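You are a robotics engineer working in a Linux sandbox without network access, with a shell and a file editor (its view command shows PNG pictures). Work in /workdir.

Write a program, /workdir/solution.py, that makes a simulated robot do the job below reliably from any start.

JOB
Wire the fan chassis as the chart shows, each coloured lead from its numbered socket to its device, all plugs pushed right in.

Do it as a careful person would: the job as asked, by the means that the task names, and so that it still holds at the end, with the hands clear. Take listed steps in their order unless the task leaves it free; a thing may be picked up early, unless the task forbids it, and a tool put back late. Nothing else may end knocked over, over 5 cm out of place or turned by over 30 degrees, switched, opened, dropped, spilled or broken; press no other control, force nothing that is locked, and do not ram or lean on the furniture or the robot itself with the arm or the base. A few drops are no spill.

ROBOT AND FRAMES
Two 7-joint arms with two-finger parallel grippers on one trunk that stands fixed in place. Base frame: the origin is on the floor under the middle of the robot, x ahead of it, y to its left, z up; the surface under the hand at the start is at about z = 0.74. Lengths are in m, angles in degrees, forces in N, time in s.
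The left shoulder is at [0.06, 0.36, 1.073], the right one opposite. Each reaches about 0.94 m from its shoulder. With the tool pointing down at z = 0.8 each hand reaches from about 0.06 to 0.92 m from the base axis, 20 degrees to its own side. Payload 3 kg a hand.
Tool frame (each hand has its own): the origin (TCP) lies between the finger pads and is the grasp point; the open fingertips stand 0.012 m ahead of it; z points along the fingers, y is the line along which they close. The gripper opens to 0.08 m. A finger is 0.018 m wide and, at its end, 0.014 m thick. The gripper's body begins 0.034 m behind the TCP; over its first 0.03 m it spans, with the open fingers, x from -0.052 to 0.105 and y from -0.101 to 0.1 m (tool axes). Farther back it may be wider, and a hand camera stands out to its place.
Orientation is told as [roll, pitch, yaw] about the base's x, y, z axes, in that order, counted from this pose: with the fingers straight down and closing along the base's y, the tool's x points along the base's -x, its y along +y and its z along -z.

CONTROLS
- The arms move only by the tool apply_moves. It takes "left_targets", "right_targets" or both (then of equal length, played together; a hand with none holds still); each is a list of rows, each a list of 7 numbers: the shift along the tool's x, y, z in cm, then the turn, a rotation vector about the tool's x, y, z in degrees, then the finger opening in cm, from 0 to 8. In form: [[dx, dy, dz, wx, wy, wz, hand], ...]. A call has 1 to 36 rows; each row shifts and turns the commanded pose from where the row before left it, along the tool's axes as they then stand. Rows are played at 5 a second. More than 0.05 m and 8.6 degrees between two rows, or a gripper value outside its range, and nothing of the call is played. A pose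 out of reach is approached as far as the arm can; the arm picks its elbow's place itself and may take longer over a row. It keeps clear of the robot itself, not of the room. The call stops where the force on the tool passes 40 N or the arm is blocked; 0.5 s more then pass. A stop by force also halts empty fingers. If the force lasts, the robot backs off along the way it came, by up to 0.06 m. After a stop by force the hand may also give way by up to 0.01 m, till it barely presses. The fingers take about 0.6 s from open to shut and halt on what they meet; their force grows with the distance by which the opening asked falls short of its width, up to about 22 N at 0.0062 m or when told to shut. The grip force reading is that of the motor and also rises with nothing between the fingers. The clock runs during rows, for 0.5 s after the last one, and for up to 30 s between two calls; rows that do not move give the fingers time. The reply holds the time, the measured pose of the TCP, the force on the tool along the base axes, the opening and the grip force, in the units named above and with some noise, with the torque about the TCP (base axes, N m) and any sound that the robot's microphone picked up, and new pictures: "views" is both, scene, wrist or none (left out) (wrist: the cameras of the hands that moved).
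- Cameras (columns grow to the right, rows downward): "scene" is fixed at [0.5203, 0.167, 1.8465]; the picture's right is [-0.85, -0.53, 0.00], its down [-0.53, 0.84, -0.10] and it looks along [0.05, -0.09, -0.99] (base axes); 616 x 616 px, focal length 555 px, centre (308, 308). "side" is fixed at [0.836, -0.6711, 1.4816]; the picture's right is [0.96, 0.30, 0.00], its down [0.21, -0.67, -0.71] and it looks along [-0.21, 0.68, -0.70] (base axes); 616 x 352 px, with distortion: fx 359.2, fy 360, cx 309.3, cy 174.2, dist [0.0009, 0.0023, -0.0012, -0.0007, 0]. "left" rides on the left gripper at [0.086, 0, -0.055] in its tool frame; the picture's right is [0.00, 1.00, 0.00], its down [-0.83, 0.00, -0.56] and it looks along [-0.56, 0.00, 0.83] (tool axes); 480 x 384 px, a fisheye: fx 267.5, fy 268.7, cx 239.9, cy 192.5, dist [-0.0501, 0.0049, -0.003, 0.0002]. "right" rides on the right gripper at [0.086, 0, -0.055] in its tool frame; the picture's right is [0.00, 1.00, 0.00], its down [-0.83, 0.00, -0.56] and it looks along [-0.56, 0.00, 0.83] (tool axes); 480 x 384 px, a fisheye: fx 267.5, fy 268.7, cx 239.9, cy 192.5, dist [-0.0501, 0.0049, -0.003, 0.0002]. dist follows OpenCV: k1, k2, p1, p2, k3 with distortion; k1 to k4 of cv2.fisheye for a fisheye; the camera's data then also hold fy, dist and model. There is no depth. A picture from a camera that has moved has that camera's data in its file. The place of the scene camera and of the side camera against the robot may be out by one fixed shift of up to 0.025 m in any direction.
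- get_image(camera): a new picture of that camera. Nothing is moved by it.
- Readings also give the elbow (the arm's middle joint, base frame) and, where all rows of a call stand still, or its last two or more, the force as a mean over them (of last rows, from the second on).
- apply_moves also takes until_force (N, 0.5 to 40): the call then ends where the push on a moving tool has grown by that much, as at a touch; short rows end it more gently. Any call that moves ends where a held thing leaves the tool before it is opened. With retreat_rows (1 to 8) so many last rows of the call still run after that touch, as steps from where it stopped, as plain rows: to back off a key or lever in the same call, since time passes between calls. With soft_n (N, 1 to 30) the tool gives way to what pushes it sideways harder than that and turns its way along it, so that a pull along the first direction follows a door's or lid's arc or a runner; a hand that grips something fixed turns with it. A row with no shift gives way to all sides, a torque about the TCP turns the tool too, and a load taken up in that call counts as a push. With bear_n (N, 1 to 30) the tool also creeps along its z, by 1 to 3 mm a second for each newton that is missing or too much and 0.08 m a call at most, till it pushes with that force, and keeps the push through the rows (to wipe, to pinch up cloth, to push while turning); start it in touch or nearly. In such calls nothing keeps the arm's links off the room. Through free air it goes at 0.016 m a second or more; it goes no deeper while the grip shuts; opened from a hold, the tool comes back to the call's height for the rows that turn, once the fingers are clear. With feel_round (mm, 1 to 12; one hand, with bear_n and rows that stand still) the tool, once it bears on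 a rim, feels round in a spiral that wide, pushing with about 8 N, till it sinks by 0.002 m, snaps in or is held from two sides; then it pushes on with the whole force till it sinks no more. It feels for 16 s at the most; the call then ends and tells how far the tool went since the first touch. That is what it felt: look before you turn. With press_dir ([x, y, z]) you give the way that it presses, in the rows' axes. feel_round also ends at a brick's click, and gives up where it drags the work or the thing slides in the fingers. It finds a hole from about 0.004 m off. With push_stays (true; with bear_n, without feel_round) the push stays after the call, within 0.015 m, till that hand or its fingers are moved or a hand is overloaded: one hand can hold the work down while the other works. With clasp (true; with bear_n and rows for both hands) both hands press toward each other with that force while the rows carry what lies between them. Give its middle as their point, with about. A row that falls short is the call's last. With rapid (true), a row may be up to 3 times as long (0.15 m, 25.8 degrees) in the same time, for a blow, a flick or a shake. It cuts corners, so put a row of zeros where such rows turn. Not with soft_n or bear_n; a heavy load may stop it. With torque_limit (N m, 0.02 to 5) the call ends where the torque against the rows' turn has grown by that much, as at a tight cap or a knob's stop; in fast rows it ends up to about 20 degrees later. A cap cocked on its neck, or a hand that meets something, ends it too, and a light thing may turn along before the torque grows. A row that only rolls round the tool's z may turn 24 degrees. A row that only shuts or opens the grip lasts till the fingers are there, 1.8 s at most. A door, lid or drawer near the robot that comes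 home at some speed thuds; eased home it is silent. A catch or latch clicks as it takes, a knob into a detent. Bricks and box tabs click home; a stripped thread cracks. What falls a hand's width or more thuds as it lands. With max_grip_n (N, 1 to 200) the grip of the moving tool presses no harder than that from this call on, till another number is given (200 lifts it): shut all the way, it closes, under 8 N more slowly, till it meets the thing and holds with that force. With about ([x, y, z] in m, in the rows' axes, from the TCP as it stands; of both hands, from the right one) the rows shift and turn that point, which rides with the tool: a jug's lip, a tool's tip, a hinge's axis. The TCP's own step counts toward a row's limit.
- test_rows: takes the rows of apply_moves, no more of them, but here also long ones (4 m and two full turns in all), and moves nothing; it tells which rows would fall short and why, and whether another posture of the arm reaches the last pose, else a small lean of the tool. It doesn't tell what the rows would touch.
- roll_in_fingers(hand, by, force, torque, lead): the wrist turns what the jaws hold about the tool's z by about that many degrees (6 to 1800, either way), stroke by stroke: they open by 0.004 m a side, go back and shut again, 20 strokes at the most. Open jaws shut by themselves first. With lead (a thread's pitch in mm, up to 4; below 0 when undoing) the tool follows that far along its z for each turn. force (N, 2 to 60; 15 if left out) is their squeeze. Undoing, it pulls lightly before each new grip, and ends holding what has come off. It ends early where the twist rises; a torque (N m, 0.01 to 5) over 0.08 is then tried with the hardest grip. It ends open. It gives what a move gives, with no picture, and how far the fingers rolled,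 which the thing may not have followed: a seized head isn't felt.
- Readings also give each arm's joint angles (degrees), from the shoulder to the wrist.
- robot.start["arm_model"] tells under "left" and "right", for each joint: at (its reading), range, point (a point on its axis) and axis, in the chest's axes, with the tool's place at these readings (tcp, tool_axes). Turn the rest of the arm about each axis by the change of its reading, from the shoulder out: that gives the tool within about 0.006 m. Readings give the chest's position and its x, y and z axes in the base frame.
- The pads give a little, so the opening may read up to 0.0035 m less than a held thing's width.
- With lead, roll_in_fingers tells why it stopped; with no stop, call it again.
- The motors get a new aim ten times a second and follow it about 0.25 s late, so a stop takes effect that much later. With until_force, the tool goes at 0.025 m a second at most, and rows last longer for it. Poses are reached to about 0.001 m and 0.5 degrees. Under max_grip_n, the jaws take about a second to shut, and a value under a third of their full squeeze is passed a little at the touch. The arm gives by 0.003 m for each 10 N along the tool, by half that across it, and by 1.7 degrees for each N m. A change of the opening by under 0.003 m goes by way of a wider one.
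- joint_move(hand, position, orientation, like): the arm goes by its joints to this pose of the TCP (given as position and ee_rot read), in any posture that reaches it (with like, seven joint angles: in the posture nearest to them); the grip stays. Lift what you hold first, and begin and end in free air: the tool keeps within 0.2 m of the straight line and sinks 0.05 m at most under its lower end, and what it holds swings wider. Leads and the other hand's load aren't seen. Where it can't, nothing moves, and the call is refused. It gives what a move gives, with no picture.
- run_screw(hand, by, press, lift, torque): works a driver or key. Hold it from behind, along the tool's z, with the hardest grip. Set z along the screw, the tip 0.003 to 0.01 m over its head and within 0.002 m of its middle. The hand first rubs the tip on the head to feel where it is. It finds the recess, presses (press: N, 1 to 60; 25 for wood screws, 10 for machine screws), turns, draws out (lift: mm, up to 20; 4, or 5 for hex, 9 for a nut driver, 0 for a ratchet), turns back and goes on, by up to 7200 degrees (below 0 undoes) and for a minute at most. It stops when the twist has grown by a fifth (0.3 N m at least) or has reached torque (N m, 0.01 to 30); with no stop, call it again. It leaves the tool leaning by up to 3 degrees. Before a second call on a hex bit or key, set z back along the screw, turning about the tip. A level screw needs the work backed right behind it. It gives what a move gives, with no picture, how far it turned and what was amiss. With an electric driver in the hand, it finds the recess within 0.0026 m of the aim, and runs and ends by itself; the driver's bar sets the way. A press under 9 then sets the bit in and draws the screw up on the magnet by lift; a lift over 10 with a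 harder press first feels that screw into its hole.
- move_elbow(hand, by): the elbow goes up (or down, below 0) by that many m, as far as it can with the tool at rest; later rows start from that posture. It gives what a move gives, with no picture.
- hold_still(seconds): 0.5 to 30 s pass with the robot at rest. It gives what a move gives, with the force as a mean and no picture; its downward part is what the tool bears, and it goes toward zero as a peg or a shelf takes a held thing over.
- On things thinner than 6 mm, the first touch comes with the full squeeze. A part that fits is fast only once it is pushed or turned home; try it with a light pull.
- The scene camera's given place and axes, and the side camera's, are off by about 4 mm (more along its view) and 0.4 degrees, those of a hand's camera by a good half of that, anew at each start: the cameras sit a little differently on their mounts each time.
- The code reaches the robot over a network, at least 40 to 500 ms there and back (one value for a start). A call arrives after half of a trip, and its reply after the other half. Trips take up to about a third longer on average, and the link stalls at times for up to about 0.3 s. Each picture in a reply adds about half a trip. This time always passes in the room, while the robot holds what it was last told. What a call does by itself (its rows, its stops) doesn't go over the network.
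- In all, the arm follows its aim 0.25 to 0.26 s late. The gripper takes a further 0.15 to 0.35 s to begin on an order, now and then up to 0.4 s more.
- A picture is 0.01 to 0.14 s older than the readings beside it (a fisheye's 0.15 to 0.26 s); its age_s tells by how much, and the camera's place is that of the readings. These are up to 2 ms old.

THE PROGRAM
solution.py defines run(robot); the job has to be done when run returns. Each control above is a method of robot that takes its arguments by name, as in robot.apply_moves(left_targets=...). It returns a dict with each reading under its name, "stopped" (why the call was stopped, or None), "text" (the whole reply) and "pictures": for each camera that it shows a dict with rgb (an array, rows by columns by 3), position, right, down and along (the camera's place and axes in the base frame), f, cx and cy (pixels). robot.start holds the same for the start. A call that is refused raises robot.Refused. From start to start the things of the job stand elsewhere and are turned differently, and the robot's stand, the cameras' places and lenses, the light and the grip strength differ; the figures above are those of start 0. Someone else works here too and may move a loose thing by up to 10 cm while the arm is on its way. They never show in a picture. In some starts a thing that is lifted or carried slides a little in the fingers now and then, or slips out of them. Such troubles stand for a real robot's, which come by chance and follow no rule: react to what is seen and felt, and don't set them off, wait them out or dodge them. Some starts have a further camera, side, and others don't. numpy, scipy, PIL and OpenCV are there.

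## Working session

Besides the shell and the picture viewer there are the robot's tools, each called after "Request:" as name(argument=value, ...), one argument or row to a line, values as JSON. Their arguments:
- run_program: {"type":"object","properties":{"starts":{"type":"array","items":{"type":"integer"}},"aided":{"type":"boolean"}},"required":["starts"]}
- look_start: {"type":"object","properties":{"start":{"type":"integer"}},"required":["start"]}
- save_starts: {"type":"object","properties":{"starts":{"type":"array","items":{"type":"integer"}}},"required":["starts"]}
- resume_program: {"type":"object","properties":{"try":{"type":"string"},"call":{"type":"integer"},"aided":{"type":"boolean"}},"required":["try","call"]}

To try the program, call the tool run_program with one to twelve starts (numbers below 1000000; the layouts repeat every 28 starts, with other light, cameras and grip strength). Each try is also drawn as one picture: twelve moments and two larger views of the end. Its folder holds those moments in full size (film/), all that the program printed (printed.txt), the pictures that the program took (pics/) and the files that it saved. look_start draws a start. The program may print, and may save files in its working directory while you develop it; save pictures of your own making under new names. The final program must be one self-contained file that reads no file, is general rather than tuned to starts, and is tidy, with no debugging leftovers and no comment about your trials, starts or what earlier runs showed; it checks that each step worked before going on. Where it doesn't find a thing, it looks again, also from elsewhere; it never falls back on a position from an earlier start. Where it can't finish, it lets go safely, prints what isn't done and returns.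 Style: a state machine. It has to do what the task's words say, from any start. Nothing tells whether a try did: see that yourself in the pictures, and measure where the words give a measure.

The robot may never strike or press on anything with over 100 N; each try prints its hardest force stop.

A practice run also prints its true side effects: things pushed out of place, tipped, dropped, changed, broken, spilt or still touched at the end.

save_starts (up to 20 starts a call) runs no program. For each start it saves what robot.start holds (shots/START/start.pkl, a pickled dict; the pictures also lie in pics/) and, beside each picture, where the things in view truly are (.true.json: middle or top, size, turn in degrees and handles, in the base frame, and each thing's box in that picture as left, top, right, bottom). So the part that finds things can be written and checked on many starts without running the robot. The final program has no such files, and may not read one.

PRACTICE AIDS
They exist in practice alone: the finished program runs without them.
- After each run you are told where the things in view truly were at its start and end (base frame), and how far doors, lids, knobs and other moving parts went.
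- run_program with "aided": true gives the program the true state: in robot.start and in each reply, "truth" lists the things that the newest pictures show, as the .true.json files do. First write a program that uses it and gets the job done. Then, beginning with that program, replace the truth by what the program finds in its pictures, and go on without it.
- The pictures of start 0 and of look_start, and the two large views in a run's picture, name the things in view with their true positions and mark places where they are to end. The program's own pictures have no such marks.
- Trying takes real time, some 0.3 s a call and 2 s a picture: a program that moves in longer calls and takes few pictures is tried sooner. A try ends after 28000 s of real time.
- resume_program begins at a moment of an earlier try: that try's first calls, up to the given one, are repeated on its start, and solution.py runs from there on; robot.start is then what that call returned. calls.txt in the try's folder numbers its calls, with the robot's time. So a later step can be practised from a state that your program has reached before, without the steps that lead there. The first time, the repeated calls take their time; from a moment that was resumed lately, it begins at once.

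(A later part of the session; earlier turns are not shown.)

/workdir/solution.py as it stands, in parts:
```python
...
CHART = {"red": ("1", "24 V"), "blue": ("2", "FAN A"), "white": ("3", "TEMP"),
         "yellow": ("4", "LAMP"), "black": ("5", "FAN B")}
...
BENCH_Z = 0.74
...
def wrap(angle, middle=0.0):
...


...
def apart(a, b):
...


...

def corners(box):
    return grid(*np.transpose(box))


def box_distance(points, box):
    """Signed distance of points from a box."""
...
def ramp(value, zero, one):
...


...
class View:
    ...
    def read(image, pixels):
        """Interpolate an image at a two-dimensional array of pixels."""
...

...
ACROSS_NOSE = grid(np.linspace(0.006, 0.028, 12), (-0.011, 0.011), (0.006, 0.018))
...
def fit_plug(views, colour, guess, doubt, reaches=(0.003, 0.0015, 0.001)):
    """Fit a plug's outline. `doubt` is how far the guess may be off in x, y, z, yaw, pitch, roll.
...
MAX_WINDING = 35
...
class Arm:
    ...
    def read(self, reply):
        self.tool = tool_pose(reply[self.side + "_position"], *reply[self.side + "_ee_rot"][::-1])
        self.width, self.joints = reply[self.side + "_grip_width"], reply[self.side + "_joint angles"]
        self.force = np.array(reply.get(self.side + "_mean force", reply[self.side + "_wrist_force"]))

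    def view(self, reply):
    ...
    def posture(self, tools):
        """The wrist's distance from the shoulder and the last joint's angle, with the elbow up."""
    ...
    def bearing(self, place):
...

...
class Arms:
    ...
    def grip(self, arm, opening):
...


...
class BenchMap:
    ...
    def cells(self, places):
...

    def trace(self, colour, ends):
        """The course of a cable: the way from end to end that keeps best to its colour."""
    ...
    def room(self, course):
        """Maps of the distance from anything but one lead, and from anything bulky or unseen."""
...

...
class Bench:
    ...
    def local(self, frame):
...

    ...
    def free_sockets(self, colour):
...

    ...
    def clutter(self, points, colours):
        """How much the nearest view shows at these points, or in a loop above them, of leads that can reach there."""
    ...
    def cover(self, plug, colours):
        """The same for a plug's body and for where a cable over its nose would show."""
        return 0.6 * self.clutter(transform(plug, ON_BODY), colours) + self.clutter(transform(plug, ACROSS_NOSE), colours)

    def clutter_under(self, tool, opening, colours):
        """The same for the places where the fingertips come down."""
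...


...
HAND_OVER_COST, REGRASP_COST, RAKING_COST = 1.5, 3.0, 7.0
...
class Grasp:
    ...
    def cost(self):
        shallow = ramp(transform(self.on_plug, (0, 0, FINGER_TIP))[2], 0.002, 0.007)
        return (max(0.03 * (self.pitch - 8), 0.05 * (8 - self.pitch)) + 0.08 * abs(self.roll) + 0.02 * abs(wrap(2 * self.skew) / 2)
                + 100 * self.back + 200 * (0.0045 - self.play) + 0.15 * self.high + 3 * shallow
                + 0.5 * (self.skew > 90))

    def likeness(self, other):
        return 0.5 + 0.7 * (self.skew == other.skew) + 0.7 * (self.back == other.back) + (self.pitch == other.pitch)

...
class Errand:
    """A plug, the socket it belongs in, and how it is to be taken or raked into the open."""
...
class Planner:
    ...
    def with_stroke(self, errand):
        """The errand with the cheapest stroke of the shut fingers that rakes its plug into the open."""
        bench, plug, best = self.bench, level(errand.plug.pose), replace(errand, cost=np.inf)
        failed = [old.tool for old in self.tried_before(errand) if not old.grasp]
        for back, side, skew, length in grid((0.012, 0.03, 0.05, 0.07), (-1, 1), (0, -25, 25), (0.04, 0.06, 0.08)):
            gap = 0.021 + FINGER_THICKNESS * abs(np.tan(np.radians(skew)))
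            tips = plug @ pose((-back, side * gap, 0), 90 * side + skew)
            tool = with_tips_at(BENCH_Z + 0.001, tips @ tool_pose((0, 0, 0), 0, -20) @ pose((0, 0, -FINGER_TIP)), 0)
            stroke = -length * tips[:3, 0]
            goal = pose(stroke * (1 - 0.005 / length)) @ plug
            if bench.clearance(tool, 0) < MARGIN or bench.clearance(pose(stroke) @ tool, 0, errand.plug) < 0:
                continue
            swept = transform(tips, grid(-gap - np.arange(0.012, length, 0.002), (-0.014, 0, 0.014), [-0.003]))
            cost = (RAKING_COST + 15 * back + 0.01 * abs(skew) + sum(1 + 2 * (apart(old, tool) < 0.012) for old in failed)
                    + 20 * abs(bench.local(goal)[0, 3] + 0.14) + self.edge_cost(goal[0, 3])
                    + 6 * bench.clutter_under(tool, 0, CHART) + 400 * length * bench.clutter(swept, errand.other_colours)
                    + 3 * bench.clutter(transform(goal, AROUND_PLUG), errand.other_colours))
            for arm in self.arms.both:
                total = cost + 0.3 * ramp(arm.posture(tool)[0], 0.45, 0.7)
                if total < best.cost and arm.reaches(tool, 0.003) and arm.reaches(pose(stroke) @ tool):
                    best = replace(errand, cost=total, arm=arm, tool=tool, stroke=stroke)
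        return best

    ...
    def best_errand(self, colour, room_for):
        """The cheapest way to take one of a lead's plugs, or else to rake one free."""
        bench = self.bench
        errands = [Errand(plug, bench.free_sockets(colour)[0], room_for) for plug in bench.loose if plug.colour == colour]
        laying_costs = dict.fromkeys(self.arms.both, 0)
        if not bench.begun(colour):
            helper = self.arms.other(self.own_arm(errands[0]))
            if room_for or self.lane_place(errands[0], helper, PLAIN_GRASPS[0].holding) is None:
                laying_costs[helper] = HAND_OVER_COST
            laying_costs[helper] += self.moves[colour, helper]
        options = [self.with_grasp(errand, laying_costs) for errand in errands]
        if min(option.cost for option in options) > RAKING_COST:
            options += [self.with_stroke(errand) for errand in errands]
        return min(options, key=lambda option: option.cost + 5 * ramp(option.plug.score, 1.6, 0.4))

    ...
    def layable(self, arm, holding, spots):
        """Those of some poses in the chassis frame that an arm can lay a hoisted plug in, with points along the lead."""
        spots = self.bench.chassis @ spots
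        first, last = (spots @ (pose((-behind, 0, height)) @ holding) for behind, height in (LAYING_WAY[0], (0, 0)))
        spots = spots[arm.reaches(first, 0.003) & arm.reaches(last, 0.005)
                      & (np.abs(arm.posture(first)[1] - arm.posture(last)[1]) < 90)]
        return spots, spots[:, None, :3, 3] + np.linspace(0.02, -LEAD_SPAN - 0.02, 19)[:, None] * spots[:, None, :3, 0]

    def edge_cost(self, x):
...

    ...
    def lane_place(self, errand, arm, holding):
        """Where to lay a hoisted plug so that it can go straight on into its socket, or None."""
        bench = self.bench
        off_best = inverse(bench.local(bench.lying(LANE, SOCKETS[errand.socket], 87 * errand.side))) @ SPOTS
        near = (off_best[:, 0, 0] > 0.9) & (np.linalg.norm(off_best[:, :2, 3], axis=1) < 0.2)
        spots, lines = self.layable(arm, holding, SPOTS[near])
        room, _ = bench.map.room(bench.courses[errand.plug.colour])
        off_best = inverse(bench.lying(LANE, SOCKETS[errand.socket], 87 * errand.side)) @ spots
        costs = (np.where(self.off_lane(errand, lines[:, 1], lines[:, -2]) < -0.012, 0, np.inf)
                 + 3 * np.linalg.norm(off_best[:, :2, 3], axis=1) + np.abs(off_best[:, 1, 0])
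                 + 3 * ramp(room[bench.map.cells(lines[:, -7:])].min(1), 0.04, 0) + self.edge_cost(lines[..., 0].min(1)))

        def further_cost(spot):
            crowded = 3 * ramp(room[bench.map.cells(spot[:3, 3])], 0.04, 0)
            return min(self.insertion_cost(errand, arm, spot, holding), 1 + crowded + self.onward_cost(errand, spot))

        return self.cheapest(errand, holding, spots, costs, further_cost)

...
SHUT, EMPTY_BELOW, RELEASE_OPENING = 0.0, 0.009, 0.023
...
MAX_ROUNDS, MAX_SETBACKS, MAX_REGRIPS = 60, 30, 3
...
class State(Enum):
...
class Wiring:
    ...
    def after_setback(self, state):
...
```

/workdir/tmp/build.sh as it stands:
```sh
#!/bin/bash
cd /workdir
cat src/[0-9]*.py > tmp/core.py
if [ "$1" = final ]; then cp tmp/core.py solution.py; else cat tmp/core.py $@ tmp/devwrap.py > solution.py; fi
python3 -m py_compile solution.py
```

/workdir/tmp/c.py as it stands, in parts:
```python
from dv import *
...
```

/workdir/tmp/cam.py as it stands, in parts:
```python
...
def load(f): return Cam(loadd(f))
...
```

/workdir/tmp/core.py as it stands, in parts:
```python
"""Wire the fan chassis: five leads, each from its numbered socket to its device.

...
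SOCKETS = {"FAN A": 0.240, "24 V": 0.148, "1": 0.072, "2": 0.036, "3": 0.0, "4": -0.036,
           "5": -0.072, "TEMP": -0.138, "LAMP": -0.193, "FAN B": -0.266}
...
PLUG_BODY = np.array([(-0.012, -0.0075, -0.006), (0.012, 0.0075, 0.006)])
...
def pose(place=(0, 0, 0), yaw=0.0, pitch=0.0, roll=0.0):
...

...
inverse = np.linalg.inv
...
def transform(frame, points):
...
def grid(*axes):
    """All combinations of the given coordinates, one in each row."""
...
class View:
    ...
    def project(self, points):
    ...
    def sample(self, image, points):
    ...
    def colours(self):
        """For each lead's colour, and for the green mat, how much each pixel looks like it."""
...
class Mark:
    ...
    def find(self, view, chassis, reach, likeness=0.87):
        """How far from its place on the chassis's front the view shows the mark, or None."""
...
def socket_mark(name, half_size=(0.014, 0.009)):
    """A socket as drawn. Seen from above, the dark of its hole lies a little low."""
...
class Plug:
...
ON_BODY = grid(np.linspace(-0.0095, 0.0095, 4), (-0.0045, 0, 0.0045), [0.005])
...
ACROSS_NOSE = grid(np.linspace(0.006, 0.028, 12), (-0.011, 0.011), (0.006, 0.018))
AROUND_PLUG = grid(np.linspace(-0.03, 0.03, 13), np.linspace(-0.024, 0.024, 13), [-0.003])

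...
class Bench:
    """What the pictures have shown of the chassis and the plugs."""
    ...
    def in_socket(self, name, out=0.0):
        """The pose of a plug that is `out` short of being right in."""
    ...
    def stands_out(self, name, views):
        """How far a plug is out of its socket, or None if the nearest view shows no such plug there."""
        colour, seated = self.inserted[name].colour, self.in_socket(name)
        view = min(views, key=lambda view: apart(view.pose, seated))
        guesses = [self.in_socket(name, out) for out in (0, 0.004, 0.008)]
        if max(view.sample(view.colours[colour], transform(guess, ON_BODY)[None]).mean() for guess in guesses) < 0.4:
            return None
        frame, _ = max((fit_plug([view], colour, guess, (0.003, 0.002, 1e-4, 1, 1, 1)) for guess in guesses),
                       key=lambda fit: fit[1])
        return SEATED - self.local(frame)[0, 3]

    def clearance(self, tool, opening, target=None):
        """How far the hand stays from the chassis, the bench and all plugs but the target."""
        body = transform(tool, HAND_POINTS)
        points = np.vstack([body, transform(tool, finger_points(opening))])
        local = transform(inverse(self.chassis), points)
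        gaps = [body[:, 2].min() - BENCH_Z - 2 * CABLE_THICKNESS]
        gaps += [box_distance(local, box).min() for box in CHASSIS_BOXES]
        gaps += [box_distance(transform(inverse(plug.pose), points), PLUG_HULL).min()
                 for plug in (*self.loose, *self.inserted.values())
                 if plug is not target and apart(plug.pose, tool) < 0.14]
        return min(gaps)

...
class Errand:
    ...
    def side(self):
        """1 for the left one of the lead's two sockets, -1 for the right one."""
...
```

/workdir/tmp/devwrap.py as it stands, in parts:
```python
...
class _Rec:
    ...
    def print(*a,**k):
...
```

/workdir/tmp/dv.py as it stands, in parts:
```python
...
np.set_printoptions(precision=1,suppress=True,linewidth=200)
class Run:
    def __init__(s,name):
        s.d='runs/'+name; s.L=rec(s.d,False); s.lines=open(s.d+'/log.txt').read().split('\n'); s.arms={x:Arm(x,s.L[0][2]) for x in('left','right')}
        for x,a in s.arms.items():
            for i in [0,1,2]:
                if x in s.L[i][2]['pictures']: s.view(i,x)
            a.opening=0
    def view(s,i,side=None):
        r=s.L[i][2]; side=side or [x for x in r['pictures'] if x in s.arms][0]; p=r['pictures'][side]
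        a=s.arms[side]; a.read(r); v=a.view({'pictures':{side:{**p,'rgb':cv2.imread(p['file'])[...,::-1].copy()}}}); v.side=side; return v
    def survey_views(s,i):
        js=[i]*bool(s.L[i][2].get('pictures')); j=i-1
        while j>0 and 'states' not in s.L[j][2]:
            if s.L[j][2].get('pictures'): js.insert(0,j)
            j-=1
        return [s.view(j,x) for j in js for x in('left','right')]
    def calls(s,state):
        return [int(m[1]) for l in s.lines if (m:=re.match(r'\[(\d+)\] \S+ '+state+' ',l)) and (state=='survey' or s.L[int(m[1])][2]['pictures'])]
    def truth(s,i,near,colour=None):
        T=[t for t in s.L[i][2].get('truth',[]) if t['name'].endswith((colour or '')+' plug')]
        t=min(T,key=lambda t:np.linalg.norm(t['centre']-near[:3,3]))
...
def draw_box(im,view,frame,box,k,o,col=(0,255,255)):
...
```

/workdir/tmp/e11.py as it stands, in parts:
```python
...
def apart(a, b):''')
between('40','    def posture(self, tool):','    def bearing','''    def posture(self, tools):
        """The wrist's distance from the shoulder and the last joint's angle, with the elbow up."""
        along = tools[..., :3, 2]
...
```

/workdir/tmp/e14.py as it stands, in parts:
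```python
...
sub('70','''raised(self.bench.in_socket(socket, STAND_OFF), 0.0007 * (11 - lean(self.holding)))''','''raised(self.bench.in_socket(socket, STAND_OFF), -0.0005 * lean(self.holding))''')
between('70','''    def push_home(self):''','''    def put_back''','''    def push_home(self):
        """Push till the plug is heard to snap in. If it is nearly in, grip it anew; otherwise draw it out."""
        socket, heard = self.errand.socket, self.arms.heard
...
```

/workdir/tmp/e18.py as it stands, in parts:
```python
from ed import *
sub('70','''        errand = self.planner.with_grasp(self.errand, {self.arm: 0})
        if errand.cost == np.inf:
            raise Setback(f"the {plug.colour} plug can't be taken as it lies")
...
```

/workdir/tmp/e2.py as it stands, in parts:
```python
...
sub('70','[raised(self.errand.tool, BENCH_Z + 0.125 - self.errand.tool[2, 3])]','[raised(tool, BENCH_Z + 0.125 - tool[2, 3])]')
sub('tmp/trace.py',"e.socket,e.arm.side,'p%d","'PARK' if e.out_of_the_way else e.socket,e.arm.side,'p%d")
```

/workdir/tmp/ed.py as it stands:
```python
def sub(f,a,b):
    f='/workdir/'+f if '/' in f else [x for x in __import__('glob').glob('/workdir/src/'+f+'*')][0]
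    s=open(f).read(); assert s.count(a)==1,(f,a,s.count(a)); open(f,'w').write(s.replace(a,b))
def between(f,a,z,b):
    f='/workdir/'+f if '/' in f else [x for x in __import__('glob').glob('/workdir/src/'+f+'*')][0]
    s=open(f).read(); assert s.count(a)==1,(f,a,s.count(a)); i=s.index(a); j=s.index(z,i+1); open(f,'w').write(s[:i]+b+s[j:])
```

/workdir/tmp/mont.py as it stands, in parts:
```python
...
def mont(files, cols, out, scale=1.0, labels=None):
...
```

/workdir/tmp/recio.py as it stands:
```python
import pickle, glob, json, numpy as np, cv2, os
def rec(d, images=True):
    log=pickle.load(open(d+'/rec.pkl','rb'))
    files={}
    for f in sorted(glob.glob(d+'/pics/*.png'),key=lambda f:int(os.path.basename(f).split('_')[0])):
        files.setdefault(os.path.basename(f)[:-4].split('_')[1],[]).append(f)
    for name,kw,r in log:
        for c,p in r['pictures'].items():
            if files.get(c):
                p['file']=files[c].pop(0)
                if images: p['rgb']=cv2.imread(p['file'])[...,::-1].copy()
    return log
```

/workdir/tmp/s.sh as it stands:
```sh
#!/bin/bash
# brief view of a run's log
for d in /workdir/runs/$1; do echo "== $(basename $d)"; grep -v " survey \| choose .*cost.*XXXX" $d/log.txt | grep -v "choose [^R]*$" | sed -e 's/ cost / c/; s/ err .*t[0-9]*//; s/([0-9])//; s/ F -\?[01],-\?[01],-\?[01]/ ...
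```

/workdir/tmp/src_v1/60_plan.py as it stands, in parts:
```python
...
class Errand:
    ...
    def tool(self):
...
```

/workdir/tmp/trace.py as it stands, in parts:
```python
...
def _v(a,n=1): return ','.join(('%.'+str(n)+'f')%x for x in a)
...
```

```bash
cd /workdir; tmp/s.sh 024_start167 | tail -28 | cut -c1-120; python3 tmp/c.py 024_start167 197 216; python3 - <<'EOF'
import sys; sys.path.insert(0,'tmp')
from recio import rec
L=rec('runs/024_start167',False)
print([i for i in range(190,len(L)) if L[i][2]['pictures']])
EOF
```

```text
[180] 601s take w 13.9 tip -3.7,0.2,-1.7 p 6 sh 0.79 
[182] 606s aim w 14.0 tip -3.6,0.2,-1.9 p 7 sh 0.86 dc 0.0,0.9 
[184] 613s enter 4.2,0.3,-1.1  snap
[191] 631s approach black 17,-30,-100->FAN B right p0 r0 s15 b1 h0 c0.8 
[195] 639s take w 14.2 tip -5.2,-0.0,-4.4 p -0 sh 0.93 
[197] 644s aim w 14.2 tip -4.7,-0.0,-4.5 p -1 sh 0.86 dc -0.0,0.2 
[199] 651s enter 3.6,0.1,-1.8 
[200] 653s push_home 8.4,-0.3,-1.6!  snap
[205] 674s inspect 1.5 2.1 -4.6 -2.3 -1.7 -5.2 1.2 -5.3 1.8 -0.4
[209] 684s regrip .
[211] 689s push_home -4.2,-0.7,0.6! -23.3,0.0,1.1  pop
[212] 690s aim w 14.1 tip -9.3,0.0,-3.8 p 9 sh 1.00 dc 0.0,-0.8 
[214] 697s enter 2.8,0.1,-0.2!  snap
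[219] 720s inspect 1.7 -4.1 -5.6 -1.7 -2.7 1.3 -3.1 -5.4 1.0 -5.2
[223] 731s regrip .
[225] 736s push_home -5.1,0.1,-1.6! -24.3,-0.4,-1.1  pop
[226] 738s aim w 14.1 tip -10.7,0.1,-4.6 p 8 sh 0.93 dc -0.0,0.3 
[228] 744s enter 3.6,-0.2,0.3!  snap
[234] 755s regrip .
[236] 760s push_home -4.0,0.1,0.9! -24.7,0.4,1.6  pop
[237] 762s aim w 14.0 tip -9.0,0.1,-2.9 p 8 sh 0.93 dc 0.0,0.1 
[239] 768s enter 2.7,-0.4,-0.2!  snap
[245] 781s regrip .
[247] 786s push_home -3.0,0.2,-0.7! -22.4,0.3,-0.2  pop
[248] 787s aim w 14.0 tip -10.7,0.1,-3.1 p 8 sh 0.79 dc -0.0,-0.2 
[250] 794s enter 4.9,0.2,-0.6  snap
[255] 817s inspect 0.6 -2.2 -0.8 -1.0 -1.3 1.3 1.6 2.4 1.5 0.0
[255] 817s finish .
197 r 4 [ -59. -266.   47.] [-0.  0.  0.] w14.2 [-0.9  0.3 -0.6]  right
198 r 5 [ -31. -266.   48.] [ 0.  0. -0.] w14.2 [-0.5  0.3  0.2] 
199 r 19 [ -13. -266.   46.] [-0.  1.  0.] w14.2 [-8.2 -1.4  0.3] 
200 r 6 [  -8. -266.   46.] [-0.  1.  0.] w14.2 [ 1.9  0.8 -1.9] stopped in row 6 (right hand): the force on the tool changed by as muc heard: snap
201 r 2 [  -9. -266.   47.] [ 0.  1. -0.] w23.4 [-0.1 -0.3 -0.4] 
202 r 4 [  -8. -266.  138.] [ 0.  1. -0.] w23.4 [ 0.  -1.3  0.3] 
203 l 8 [-208.  198.  249.] [ 0. -8.  0.] w79.9 [-0.   1.2 -0.8] 
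203 r 8 [-211. -200.  251.] [ 0. -8. -0.] w80.2 [ 0.6  0.4 -1.3] 
204 l 34 [-71. 137. 144.] [   0.   25. -180.] w79.9 [ 0.5 -0.3 -0.5]  right left
204 r 34 [ -66. -135.  145.] [  -0.   25. -180.] w80.2 [ 0.1 -0.5  0.1]  right left
205 l 32 [-209.  201.  252.] [ 0. -8. -0.] w79.9 [0.4 0.3 0. ] 
205 r 32 [-210. -199.  252.] [-0. -8. -0.] w80.2 [-1.1 -0.3 -0.6] 
206 l 12 [ -17. -138.  141.] [-0. -8. -0.] w24.0 [ 0.6 -0.6 -0.2] 
206 r 12 [-182. -727.  263.] [-0. -8. -0.] w80.2 [ 1.4 -0.4 -0.5] 
207 l 4 [ -19. -138.   64.] [-0. -8. -0.] w24.0 [-0.1 -0.1 -0.6] 
208 l 6 [ -20. -138.   49.] [-0. -8. -0.] w24.0 [ 0.2 -0.3  0.3] 
209 l 2 [ -21. -138.   49.] [-0. -8.  0.] w14.2 [-2.  -1.5 -0.4] 
210 l 10 [ -20. -139.   49.] [ 0. -8.  0.] w14.1 [-0.6 -1.  -0.7] stopped in row 6 (left hand): the force on the tool changed by as much
211 l 11 [ -39. -138.   50.] [-0. -8.  0.] w14.1 [ 0.6 -0.1 -0.2]  heard: pop
212 l 4 [ -58. -137.   46.] [ 0. -8. -0.] w14.1 [-0.7 -0.2  0.4]  left
213 l 4 [ -38. -138.   47.] [ 0. -9.  0.] w14.1 [ 0.3  0.4 -0.1] 
214 l 19 [ -20. -138.   48.] [-0. -8.  0.] w14.1 [-1.1  0.4  0.6] stopped in row 19 (left hand): the force on the tool changed by as muc heard: snap
215 l 2 [ -20. -138.   48.] [-0. -9. -0.] w23.0 [ 0.4  0.  -0.5] 
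216 l 4 [ -21. -138.  141.] [-0. -9. -0.] w23.0 [0.1 0.5 0.4] 
[191, 195, 197, 204, 212, 218, 226, 237, 248, 254]
```

```bash
cd /workdir; cat > tmp/i.py <<'EOF'
# inspection pictures with the seated plugs' expected outlines
from dv import *
ims=[];lb=[]
for a in sys.argv[1:]:
    name,i=a.split(':'); i=int(i); R=Run(name)
    st=[s for s in R.L[i+1][2]['states'] if s['name']=='inspect'][0]; b=Bench(); b.chassis=st['chassis']
    for side in('left','right'):
        v=R.view(i,side); k=3; o=np.array([60,int(v.project(b.in_socket('3')[:3,3])[1])-30])
        im=cv2.resize(v.rgb[o[1]:o[1]+60,60:420,::-1].astype(np.uint8),None,fx=k,fy=k,interpolation=cv2.INTER_CUBIC)
        for s in SOCKETS: draw_box(im,v,b.in_socket(s),PLUG_BODY,k,o)
        ims.append(im); lb.append(a+side[0])
mont(ims,1,'tmp/m.png',1,lb)
EOF
python3 tmp/i.py 024_start167:204 024_start167:254; python3 - <<'EOF'
import sys; sys.path.insert(0,'/workdir/tmp')
import re
for l in open('/workdir/runs/024_start167/log.txt'):
    if ' survey ' in l: print(l[:42])
EOF
```

```text
[2] 5s(3) survey 742.1,106.4 -5.70 red:19,
[17] 64s(3) survey 741.6,106.3 -5.65 red:1
[33] 125s(3) survey 741.1,106.7 -5.62 red:
[47] 160s(2) survey 742.0,106.1 -5.58 red:
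[61] 200s(3) survey 741.9,106.0 -5.69 red:
[79] 272s(3) survey 740.9,106.7 -5.58 red:
[94] 313s(2) survey 741.9,105.5 -5.72 red:
[109] 370s(3) survey 741.8,105.6 -5.74 red
[128] 445s(2) survey 742.5,105.6 -5.74 red
[142] 480s(2) survey 740.8,105.9 -5.63 blu
[159] 545s(2) survey 741.3,105.5 -5.65 blu
[173] 582s(2) survey 741.5,106.0 -5.65 bla
[189] 626s(1) survey 741.5,106.7 -5.55 bla
```

View /workdir/tmp/m.png

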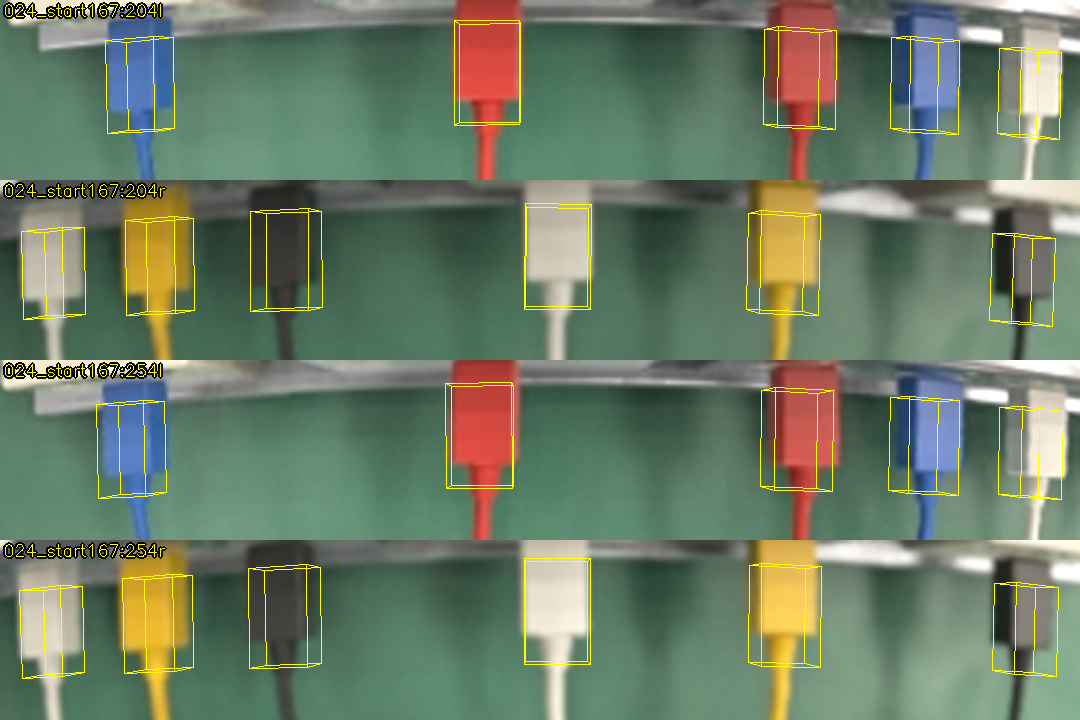

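```bash
cd /workdir; python3 - <<'EOF'
import pickle
for f in('tmp/ch.pkl','tmp/truth.pkl'):
    d=pickle.load(open(f,'rb')); print(f,type(d),len(d)); k=list(d)[0] if isinstance(d,dict) else 0; print(k,str(d[k])[:700])
EOF
grep -l "ch.pkl" tmp/*.py; cat runs/024_start167/printed.txt | head -5 | cut -c1-200
```

```text
tmp/ch.pkl <class 'dict'> 28
0 [[ 0.98614862 -0.1658641   0.          0.75377906]
 [ 0.1658641   0.98614862  0.          0.13565416]
 [ 0.          0.          1.          0.77846726]
 [ 0.          0.          0.          1.        ]]
tmp/truth.pkl <class 'dict'> 28
0 [{'name': 'red lead', 'centre': [0.56, 0.247, 0.743], 'corners': [[0.578, 0.384, 0.746], [0.578, 0.384, 0.746], [0.536, 0.109, 0.746], [0.536, 0.109, 0.746]], 'top_z': 0.746, 'box': [115, 104, 295, 141]}, {'name': 'red plug', 'centre': [0.577, 0.404, 0.746], 'size': [0.015, 0.012, 0.042], 'yaw': 2.0, 'tilt': 90, 'foot_top_z': [0.74, 0.752], 'box': [294, 126, 322, 140]}, {'name': 'red plug', 'centre': [0.534, 0.089, 0.746], 'size': [0.015, 0.012, 0.042], 'yaw': 175.0, 'tilt': 90, 'foot_top_z': [0.74, 0.752], 'box': [94, 104, 119, 120]}, {'name': 'blue lead', 'centre': [0.592, -0.08, 0.743], 'corners': [[0.587, -0.221, 0.746], [0.596, 0.06, 0.746], [0.596, 0.06, 0.746], [0.587, -0.221, 0.746]]
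tmp/p1.py
tmp/t20.py
tmp/t25.py
tmp/t30.py
tmp/t32.py
tmp/t8.py
[255] 817s(1) inspect 0.6 -2.2 -0.8 -1.0 -1.3 1.3 1.6 2.4 1.5 0.0 307 MB
```

```bash
cd /workdir; cat > tmp/t41.py <<'EOF'
# depth of the socket from the aiming picture, against the true chassis
from dv import *
import pickle
TR=pickle.load(open('tmp/truth.pkl','rb')); A=[]
for d in sorted(glob.glob('runs/02[2-9]_*')):
    n=int(d.split('start')[1]); t=[t for t in TR[n%28] if t['name']=='fan chassis']
    if not t: continue
    R=Run(d[5:]); E=[]
    for i,(_,k,r) in enumerate(R.L):
        for s in r.get('states',[]):
            if s['name']=='aim' and r['pictures'] and s['errand'][2] in '12345':
                C=s['chassis']; T=pose((*t[0]['centre'][:2],0.78),t[0]['yaw']+90)@pose((-0.056,0.009,0)); so=s['errand'][2]
                v=R.view(i); m=socket_mark(so,(0.0072,0.0052)); sh=m.find(v,C,0.008,likeness=0.7)
                if sh is None: print('none'); continue
                sight=m.middle+sh-transform(inverse(C),v.place); dx=-sh[2]*sight[0]/sight[2]
                true=transform(inverse(C)@T,(0,SOCKETS[so],0))
                E.append((1000*true[0],1000*dx,1000*true[1],np.degrees(np.arctan2(-sight[2],sight[0]))))
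    E=np.array(E); A.append(E); print(d[5:],'true dx %.1f  seen %s dy %.1f'%(E[:,0].mean(),E[:,1]-E[:,0],E[:,2].mean()),E[:,3].mean().round())
A=np.vstack(A); print(A[:,0].mean(),A[:,0].std(),(A[:,1]-A[:,0]).mean(),(A[:,1]-A[:,0]).std())
EOF
python3 tmp/t41.py
```

```text
022_start112 true dx 0.0  seen [2.8 1.8 1.4 4.  2.9] dy -1.2 11.0
022_start113 true dx 2.2  seen [3.4 2.3 5.  6.8 4.3] dy -1.0 10.0
022_start120 true dx 0.4  seen [4.3 1.6 1.8 3.5 3.6] dy -0.9 13.0
022_start128 true dx -0.0  seen [2.4 1.  8.3 7.  3.7] dy -0.7 13.0
022_start129 true dx 1.8  seen [2.5 2.  1.7 3.3 3.9] dy -0.9 15.0
022_start133 true dx 0.3  seen [2.6 2.2 4.  5.7 4.9] dy -0.3 13.0
023_start140 true dx 0.8  seen [3.7 4.1 3.7 4.9 1.5] dy -0.7 14.0
023_start141 true dx 0.5  seen [2.7 2.9 4.1 2.8 3.8] dy -0.5 15.0
023_start142 true dx 1.5  seen [1.8 2.5 1.2 2.9 3.4] dy -1.1 16.0
023_start144 true dx -0.1  seen [ 2.7  3.1  2.6  3.3  6.6 10.3] dy -1.0 14.0
023_start145 true dx 0.2  seen [2.5 2.5 3.4 2.  2.9 2.3] dy 5.0 17.0
023_start150 true dx 0.8  seen [1.8 1.3 2.4 4.  4. ] dy -0.7 16.0
023_start151 true dx 0.1  seen [3.3 2.1 2.7 2.3 3.1] dy -0.7 19.0
024_start153 true dx 0.1  seen [1.6 3.5 3.9 5.2 5.3] dy -0.6 14.0
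024_start155 true dx 1.2  seen [3.5 3.2 1.6 3.1 3. ] dy -0.9 15.0
024_start158 true dx -0.8  seen [1.9 3.2 3.7 3.5 2.3] dy -1.3 17.0
024_start159 true dx -0.9  seen [2.7 1.3 2.3 2.7 3.7 2.1 6.6 4.3 3.  3.1] dy 20.1 18.0
024_start160 true dx -0.4  seen [2.9 3.1 2.9 1.1 2.3 2.7 5.  4.1] dy -23.5 18.0
024_start163 true dx 1.1  seen [1.8 3.1 4.  3.4 2.6] dy -0.4 15.0
024_start164 true dx -0.5  seen [1.9 2.5 2.5 1.7 2.8] dy -0.7 18.0
024_start166 true dx 0.2  seen [1.6 3.6 2.  1.9 4.1] dy -0.5 16.0
0.30106237154218185 0.9509683556873563 3.177914284747994 1.4577259976029018
```

```bash
cd /workdir; cat > tmp/e20.py <<'EOF'
from ed import *
between('50','''        guesses = [self.in_socket(name, out) for out in (0, 0.004, 0.008)]''','''    def clearance(self''','''        outs = np.arange(-0.009, 0.016, 0.0005)
        body, rear, behind = (view.sample(view.colours[colour], transform(seated, points - grid(outs, [0], [0])[:, None]))
                              .mean(1) for points in (ON_BODY, ACROSS_REAR, ACROSS_REAR - (0.004, 0, 0)))
        best = np.argmax(rear - behind + 0.2 * body)
        return outs[best] if body[best] > 0.4 else None

''')
sub('30','''AROUND_PLUG =''','''ACROSS_REAR = grid(np.linspace(-0.0115, -0.0085, 4), np.linspace(-0.009, 0.009, 13), [0.005])
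AROUND_PLUG =''')
EOF
python3 tmp/e20.py; tmp/build.sh tmp/trace.py; cat > tmp/t42.py <<'EOF'
from dv import *
for d in sorted(glob.glob('runs/02[0-9]_*')):
    if not os.path.exists(d+'/rec.pkl'): continue
    R=Run(d[5:])
    for i,(_,k,r) in enumerate(R.L):
        for s in r.get('states',[]):
            if s['name']=='inspect':
                j=max(j for j in range(i+1) if R.L[j][2]['pictures'])
                b=Bench(); b.chassis=s['chassis']; b.inserted={k:Plug(c,None,1) for k,c in s['inserted'].items()}
                V=[R.view(j,x) for x in('left','right')]
                o=np.array([b.stands_out(n,V) for n in SOCKETS if n in b.inserted],float)*1000
                print(d[5:],j,' '.join('%.1f'%x for x in o),' max %.1f'%(o-np.median(o)).max())
EOF
python3 tmp/t42.py | awk '{print $NF, $0}' | sort -n | tail -14
```

```text
1.0 024_start155 243 -3.0 -3.0 -2.5 -2.0 -2.0 -3.0 -3.0 -2.0 -3.0 -3.0  max 1.0
1.0 024_start159 288 -1.0 -1.0 -0.5 -0.5 0.0 1.5 1.0 1.5 1.0 1.5  max 1.0
1.0 024_start160 218 0.0 0.0 0.0 0.5 1.0 0.0 -0.5 0.0 -0.5 -1.0  max 1.0
1.0 024_start162 235 -3.5 -3.0 -3.0 -2.5 -3.0 -2.5 -2.0 -1.5 -2.5 -2.0  max 1.0
1.0 024_start166 232 -2.0 -1.5 -1.0 -1.0 -2.0 -2.5 -2.5 -1.5 -2.5 -2.0  max 1.0
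1.3 022_start119 243 -3.0 -3.0 -3.0 -2.5 -2.5 -1.0 -1.0 -0.5 -1.0 -1.0  max 1.3
1.3 023_start143 241 0.0 -0.5 -0.5 -0.5 1.0 1.0 0.5 1.5 2.0 1.5  max 1.3
1.5 020_start47 244 1.5 1.0 1.0 1.0 0.0 -0.5 -0.5 0.0 -1.0 0.0  max 1.5
1.5 023_start141 227 -1.0 -2.0 -2.0 -2.0 -2.0 -3.0 -3.5 -3.0 -4.5 -4.5  max 1.5
1.5 024_start164 218 1.0 0.5 0.0 0.0 0.0 -2.0 -1.5 -1.0 -1.5 -1.5  max 1.5
1.5 024_start167 204 -5.0 -5.5 -6.0 -6.0 -4.5 -5.0 -6.5 -6.0 -7.5 -7.5  max 1.5
1.8 023_start151 183 0.5 0.0 0.0 0.0 -1.0 -1.5 -1.5 -1.5 -2.5 -2.5  max 1.8
2.0 024_start153 225 -3.5 -3.5 -3.5 -3.0 -2.5 -1.0 -1.5 0.0 -1.5 -0.5  max 2.0
2.3 024_start158 225 -1.0 -1.5 -1.0 -1.0 -1.0 0.0 -0.5 0.5 0.0 1.5  max 2.3
```

```bash
cd /workdir; python3 tmp/t42.py | grep -c nan; cat > tmp/e21.py <<'EOF'
from ed import *
between('50','''        body, rear, behind = (view''','''        best = np.argmax(rear''','''        shifts = grid(-outs, [0], [0])[:, None]
        body, rear, behind = (view.sample(view.colours[colour], transform(seated, points + shifts)).mean(1)
                              for points in (ON_BODY, ACROSS_REAR, ACROSS_REAR - (0.004, 0, 0)))
''')
sub('50','''        return 0.6 * self.clutter(transform(plug, ON_BODY), colours) + self.clutter(transform(plug, ACROSS_NOSE), colours)
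''','''        body, nose = (self.clutter(transform(plug, points), colours) for points in (ON_BODY, ACROSS_NOSE))
        return 0.6 * body + nose
''')
between('60','''        return (max(0.03 * (self.pitch - 8)''','''    def likeness''','''        return (max(0.03 * (self.pitch - 8), 0.05 * (8 - self.pitch)) + 0.08 * abs(self.roll)
                + 0.02 * abs(wrap(2 * self.skew) / 2) + 0.5 * (self.skew > 90)
                + 100 * self.back + 200 * (0.0045 - self.play) + 0.15 * self.high + 3 * shallow)

''')
between('60','''            cost = (RAKING_COST + 15 * back''','''            for arm in self.arms.both:
                total = cost + 0.3''','''            cost = (RAKING_COST + 15 * back + 0.01 * abs(skew)
                    + sum(1 + 2 * (apart(old, tool) < 0.012) for old in failed)
                    + 20 * abs(bench.local(goal)[0, 3] + 0.14) + self.edge_cost(goal[0, 3])
                    + 6 * bench.clutter_under(tool, 0, CHART)
                    + 400 * length * bench.clutter(swept, errand.other_colours)
                    + 3 * bench.clutter(transform(goal, AROUND_PLUG), errand.other_colours))
''')
sub('60','''        errands = [Errand(plug, bench.free_sockets(colour)[0], room_for) for plug in bench.loose if plug.colour == colour]
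''','''        socket = bench.free_sockets(colour)[0]
        errands = [Errand(plug, socket, room_for) for plug in bench.loose if plug.colour == colour]
''')
sub('60','''"""Those of some poses in the chassis frame that an arm can lay a hoisted plug in, with points along the lead."""''','''"""Which of some poses in the chassis frame an arm can lay a hoisted plug in, with points along the lead."""''')
sub('60','''                 + 3 * ramp(room[bench.map.cells(lines[:, -7:])].min(1), 0.04, 0) + self.edge_cost(lines[..., 0].min(1)))
''','''                 + 3 * ramp(room[bench.map.cells(lines[:, -7:])].min(1), 0.04, 0)
                 + self.edge_cost(lines[..., 0].min(1)))
''')
EOF
python3 tmp/e21.py; tmp/build.sh final; awk 'length>120{print FILENAME":"FNR": "length}' solution.py; python3 - <<'EOF'
import ast,re,collections
s=open('/workdir/solution.py').read(); t=ast.parse(s)
loads=collections.Counter(n.id for n in ast.walk(t) if isinstance(n,ast.Name) and isinstance(n.ctx,ast.Load))
attrs=collections.Counter(n.attr for n in ast.walk(t) if isinstance(n,ast.Attribute) and isinstance(n.ctx,ast.Load))
for n in ast.walk(t):
    if isinstance(n,(ast.FunctionDef,ast.ClassDef)) and not loads[n.name]+attrs[n.name] and not attrs[n.name.upper()] and n.name not in('__init__',): print('unused def',n.name)
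    if isinstance(n,ast.alias) and not loads[n.asname or n.name]: print('unused import',n.name)
    if isinstance(n,ast.Attribute) and isinstance(n.ctx,ast.Store) and not attrs[n.attr]: print('unused attr',n.attr)
for n in t.body:
    if isinstance(n,ast.Assign):
        for m in ast.walk(n):
            if isinstance(m,ast.Name) and isinstance(m.ctx,ast.Store) and not loads[m.id]: print('unused const',m.id)
for f in ast.walk(t):
    if isinstance(f,ast.FunctionDef):
        l={n.id for n in ast.walk(f) if isinstance(n,ast.Name) and isinstance(n.ctx,ast.Load)}
        for x in {n.id for n in ast.walk(f) if isinstance(n,ast.Name) and isinstance(n.ctx,ast.Store)}|{a.arg for a in f.args.args}:
            if x not in l and x not in('_','self'): print('unused local',f.name,x)
print(len(s.split('\n')), re.findall(r'open\(|truth|pickle',s), re.findall(r'\n\n\n\n+',s))
EOF
grep -n "fit_plug(\|reaches=" solution.py; grep -n -B3 "^# ------" solution.py | cut -c1-60 | head -40
```

```text
0
unused def corners
unused attr force
unused local unwind first
1850 [] []
589:def fit_plug(views, colour, guess, doubt, reaches=(0.003, 0.0015, 0.001)):
1001:            plug.pose, share = fit_plug(plug.views, plug.colour, plug.pose, (0.003, 0.003, 0.0005, 8, 2, 2))
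1660:        plug.pose, _ = fit_plug([view], plug.colour, near[0].pose, (0.003, 0.003, 0.0001, 8, 4, 4))
47-LEAD_SPAN = 0.32   # from plug to plug of a straight lead
48-
49-
50:# -------------------------------------------------------
--
121-    return np.clip(0.5 * (after - before) / np.maximum(2
122-
123-
124:# ------------------------------------------------------
--
325-    return clear
326-
327-
328:# ------------------------------------------------------
--
466-    return placed(change), int((np.linalg.norm(errors(ch
467-
468-
469:# ------------------------------------------------------
--
681-    return placed(change), float(share)
682-
683-
684:# ------------------------------------------------------
--
839-        self.move({arm: []}, rest=2)
840-
841-
842:# ------------------------------------------------------
--
1091-        return self.clutter(tips, colours)
1092-
1093-
1094:# -----------------------------------------------------
--
1462-        return [raised(frame, level(frame)[2, 3] + HOVE
1463-
1464-
1465:# -----------------------------------------------------
```

```bash
cd /workdir; cat > tmp/e22.py <<'EOF'
from ed import *
sub('00','''def corners(box):
    return grid(*np.transpose(box))


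''','')
sub('tmp/dv.py','''class Run:''','''corners=lambda box: grid(*np.transpose(box))
class Run:''')
sub('40','''        self.force = np.array(reply.get(self.side + "_mean force", reply[self.side + "_wrist_force"]))
''','')
sub('tmp/trace.py',''' sh %.2f F %s \'''',''' sh %.2f \'''')
sub('tmp/trace.py',''',_v(s.arm.force@s.bench.chassis[:3,:3],0))''',''')''')
between('40','''        first, second, third, *others = arm.joints''','''            *place, yaw, pitch, roll''','''        _, second, third, fourth, _, sixth, _ = arm.joints
        if abs(third) > MAX_WINDING:
            like = [-arm.sign * arm.bearing(arm.tool[:3, 3]), second * np.cos(np.radians(third)), 0,
                    fourth, 0, sixth, arm.posture(arm.tool)[1]]
''')
sub('30','''def fit_plug(views, colour, guess, doubt, reaches=(0.003, 0.0015, 0.001)):''','''def fit_plug(views, colour, guess, doubt):''')
sub('30','''    for reach in reaches:''','''    for reach in (0.003, 0.0015, 0.001):''')
between('70','''    def after_setback(self, state):''','''    @property
    def arm(self)''','''    def after_setback(self, state):
        """A plug that is still in the fingers is laid on the bench before anything else."""
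        self.setbacks += 1
        if state is State.FINISH:
            return State.DONE
        if self.errand and self.arm.opening == SHUT and self.arm.width > EMPTY_BELOW:
            if state in (State.CARRY, State.AIM):
                return State.PUT_BACK
            if state in (State.TAKE, State.HOIST, State.PUT_BACK):
                return State.LAY_DOWN
        if self.setbacks > MAX_SETBACKS:
            return State.FINISH
        return State.LET_GO if self.errand else State.SEARCH

''')
sub('70','''            if arm.tool[2, 3] < BENCH_Z + 0.15:
                self.arms.grip(arm, max(arm.opening, RELEASE_OPENING))
''','''            if arm.opening < RELEASE_OPENING:
                self.arms.grip(arm, RELEASE_OPENING)
            if arm.tool[2, 3] < BENCH_Z + 0.15:
''')
EOF
python3 tmp/e22.py && tmp/build.sh final && cp -r src tmp/bak/src_025 && cp solution.py tmp/bak/final_025.py && awk 'length>120' solution.py; tail -22 solution.py
```

```text
        self.arms.grip(arm, SHUT)
        if arm.width < EMPTY_BELOW:
            del self.bench.inserted[socket], self.standing_out[socket]
            raise Setback(f"there is no plug in socket {socket}")
        return State.PUSH_HOME

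    def finish(self):
        """Say what isn't done, and leave the hands open and clear."""
        for colour, sockets in CHART.items():
            for socket in sockets:
                if socket not in self.bench.inserted or socket in self.standing_out:
                    print(f"Not done: the {colour} lead isn't right in socket {socket}.")
        for arm in self.arms.both:
            if arm.opening < RELEASE_OPENING:
                self.arms.grip(arm, RELEASE_OPENING)
            if arm.tool[2, 3] < BENCH_Z + 0.15:
                self.arms.move({arm: [raised(arm.tool, 0.15)]}, step=0.025)
        return State.DONE


def run(robot):
    Wiring(robot).run()
```

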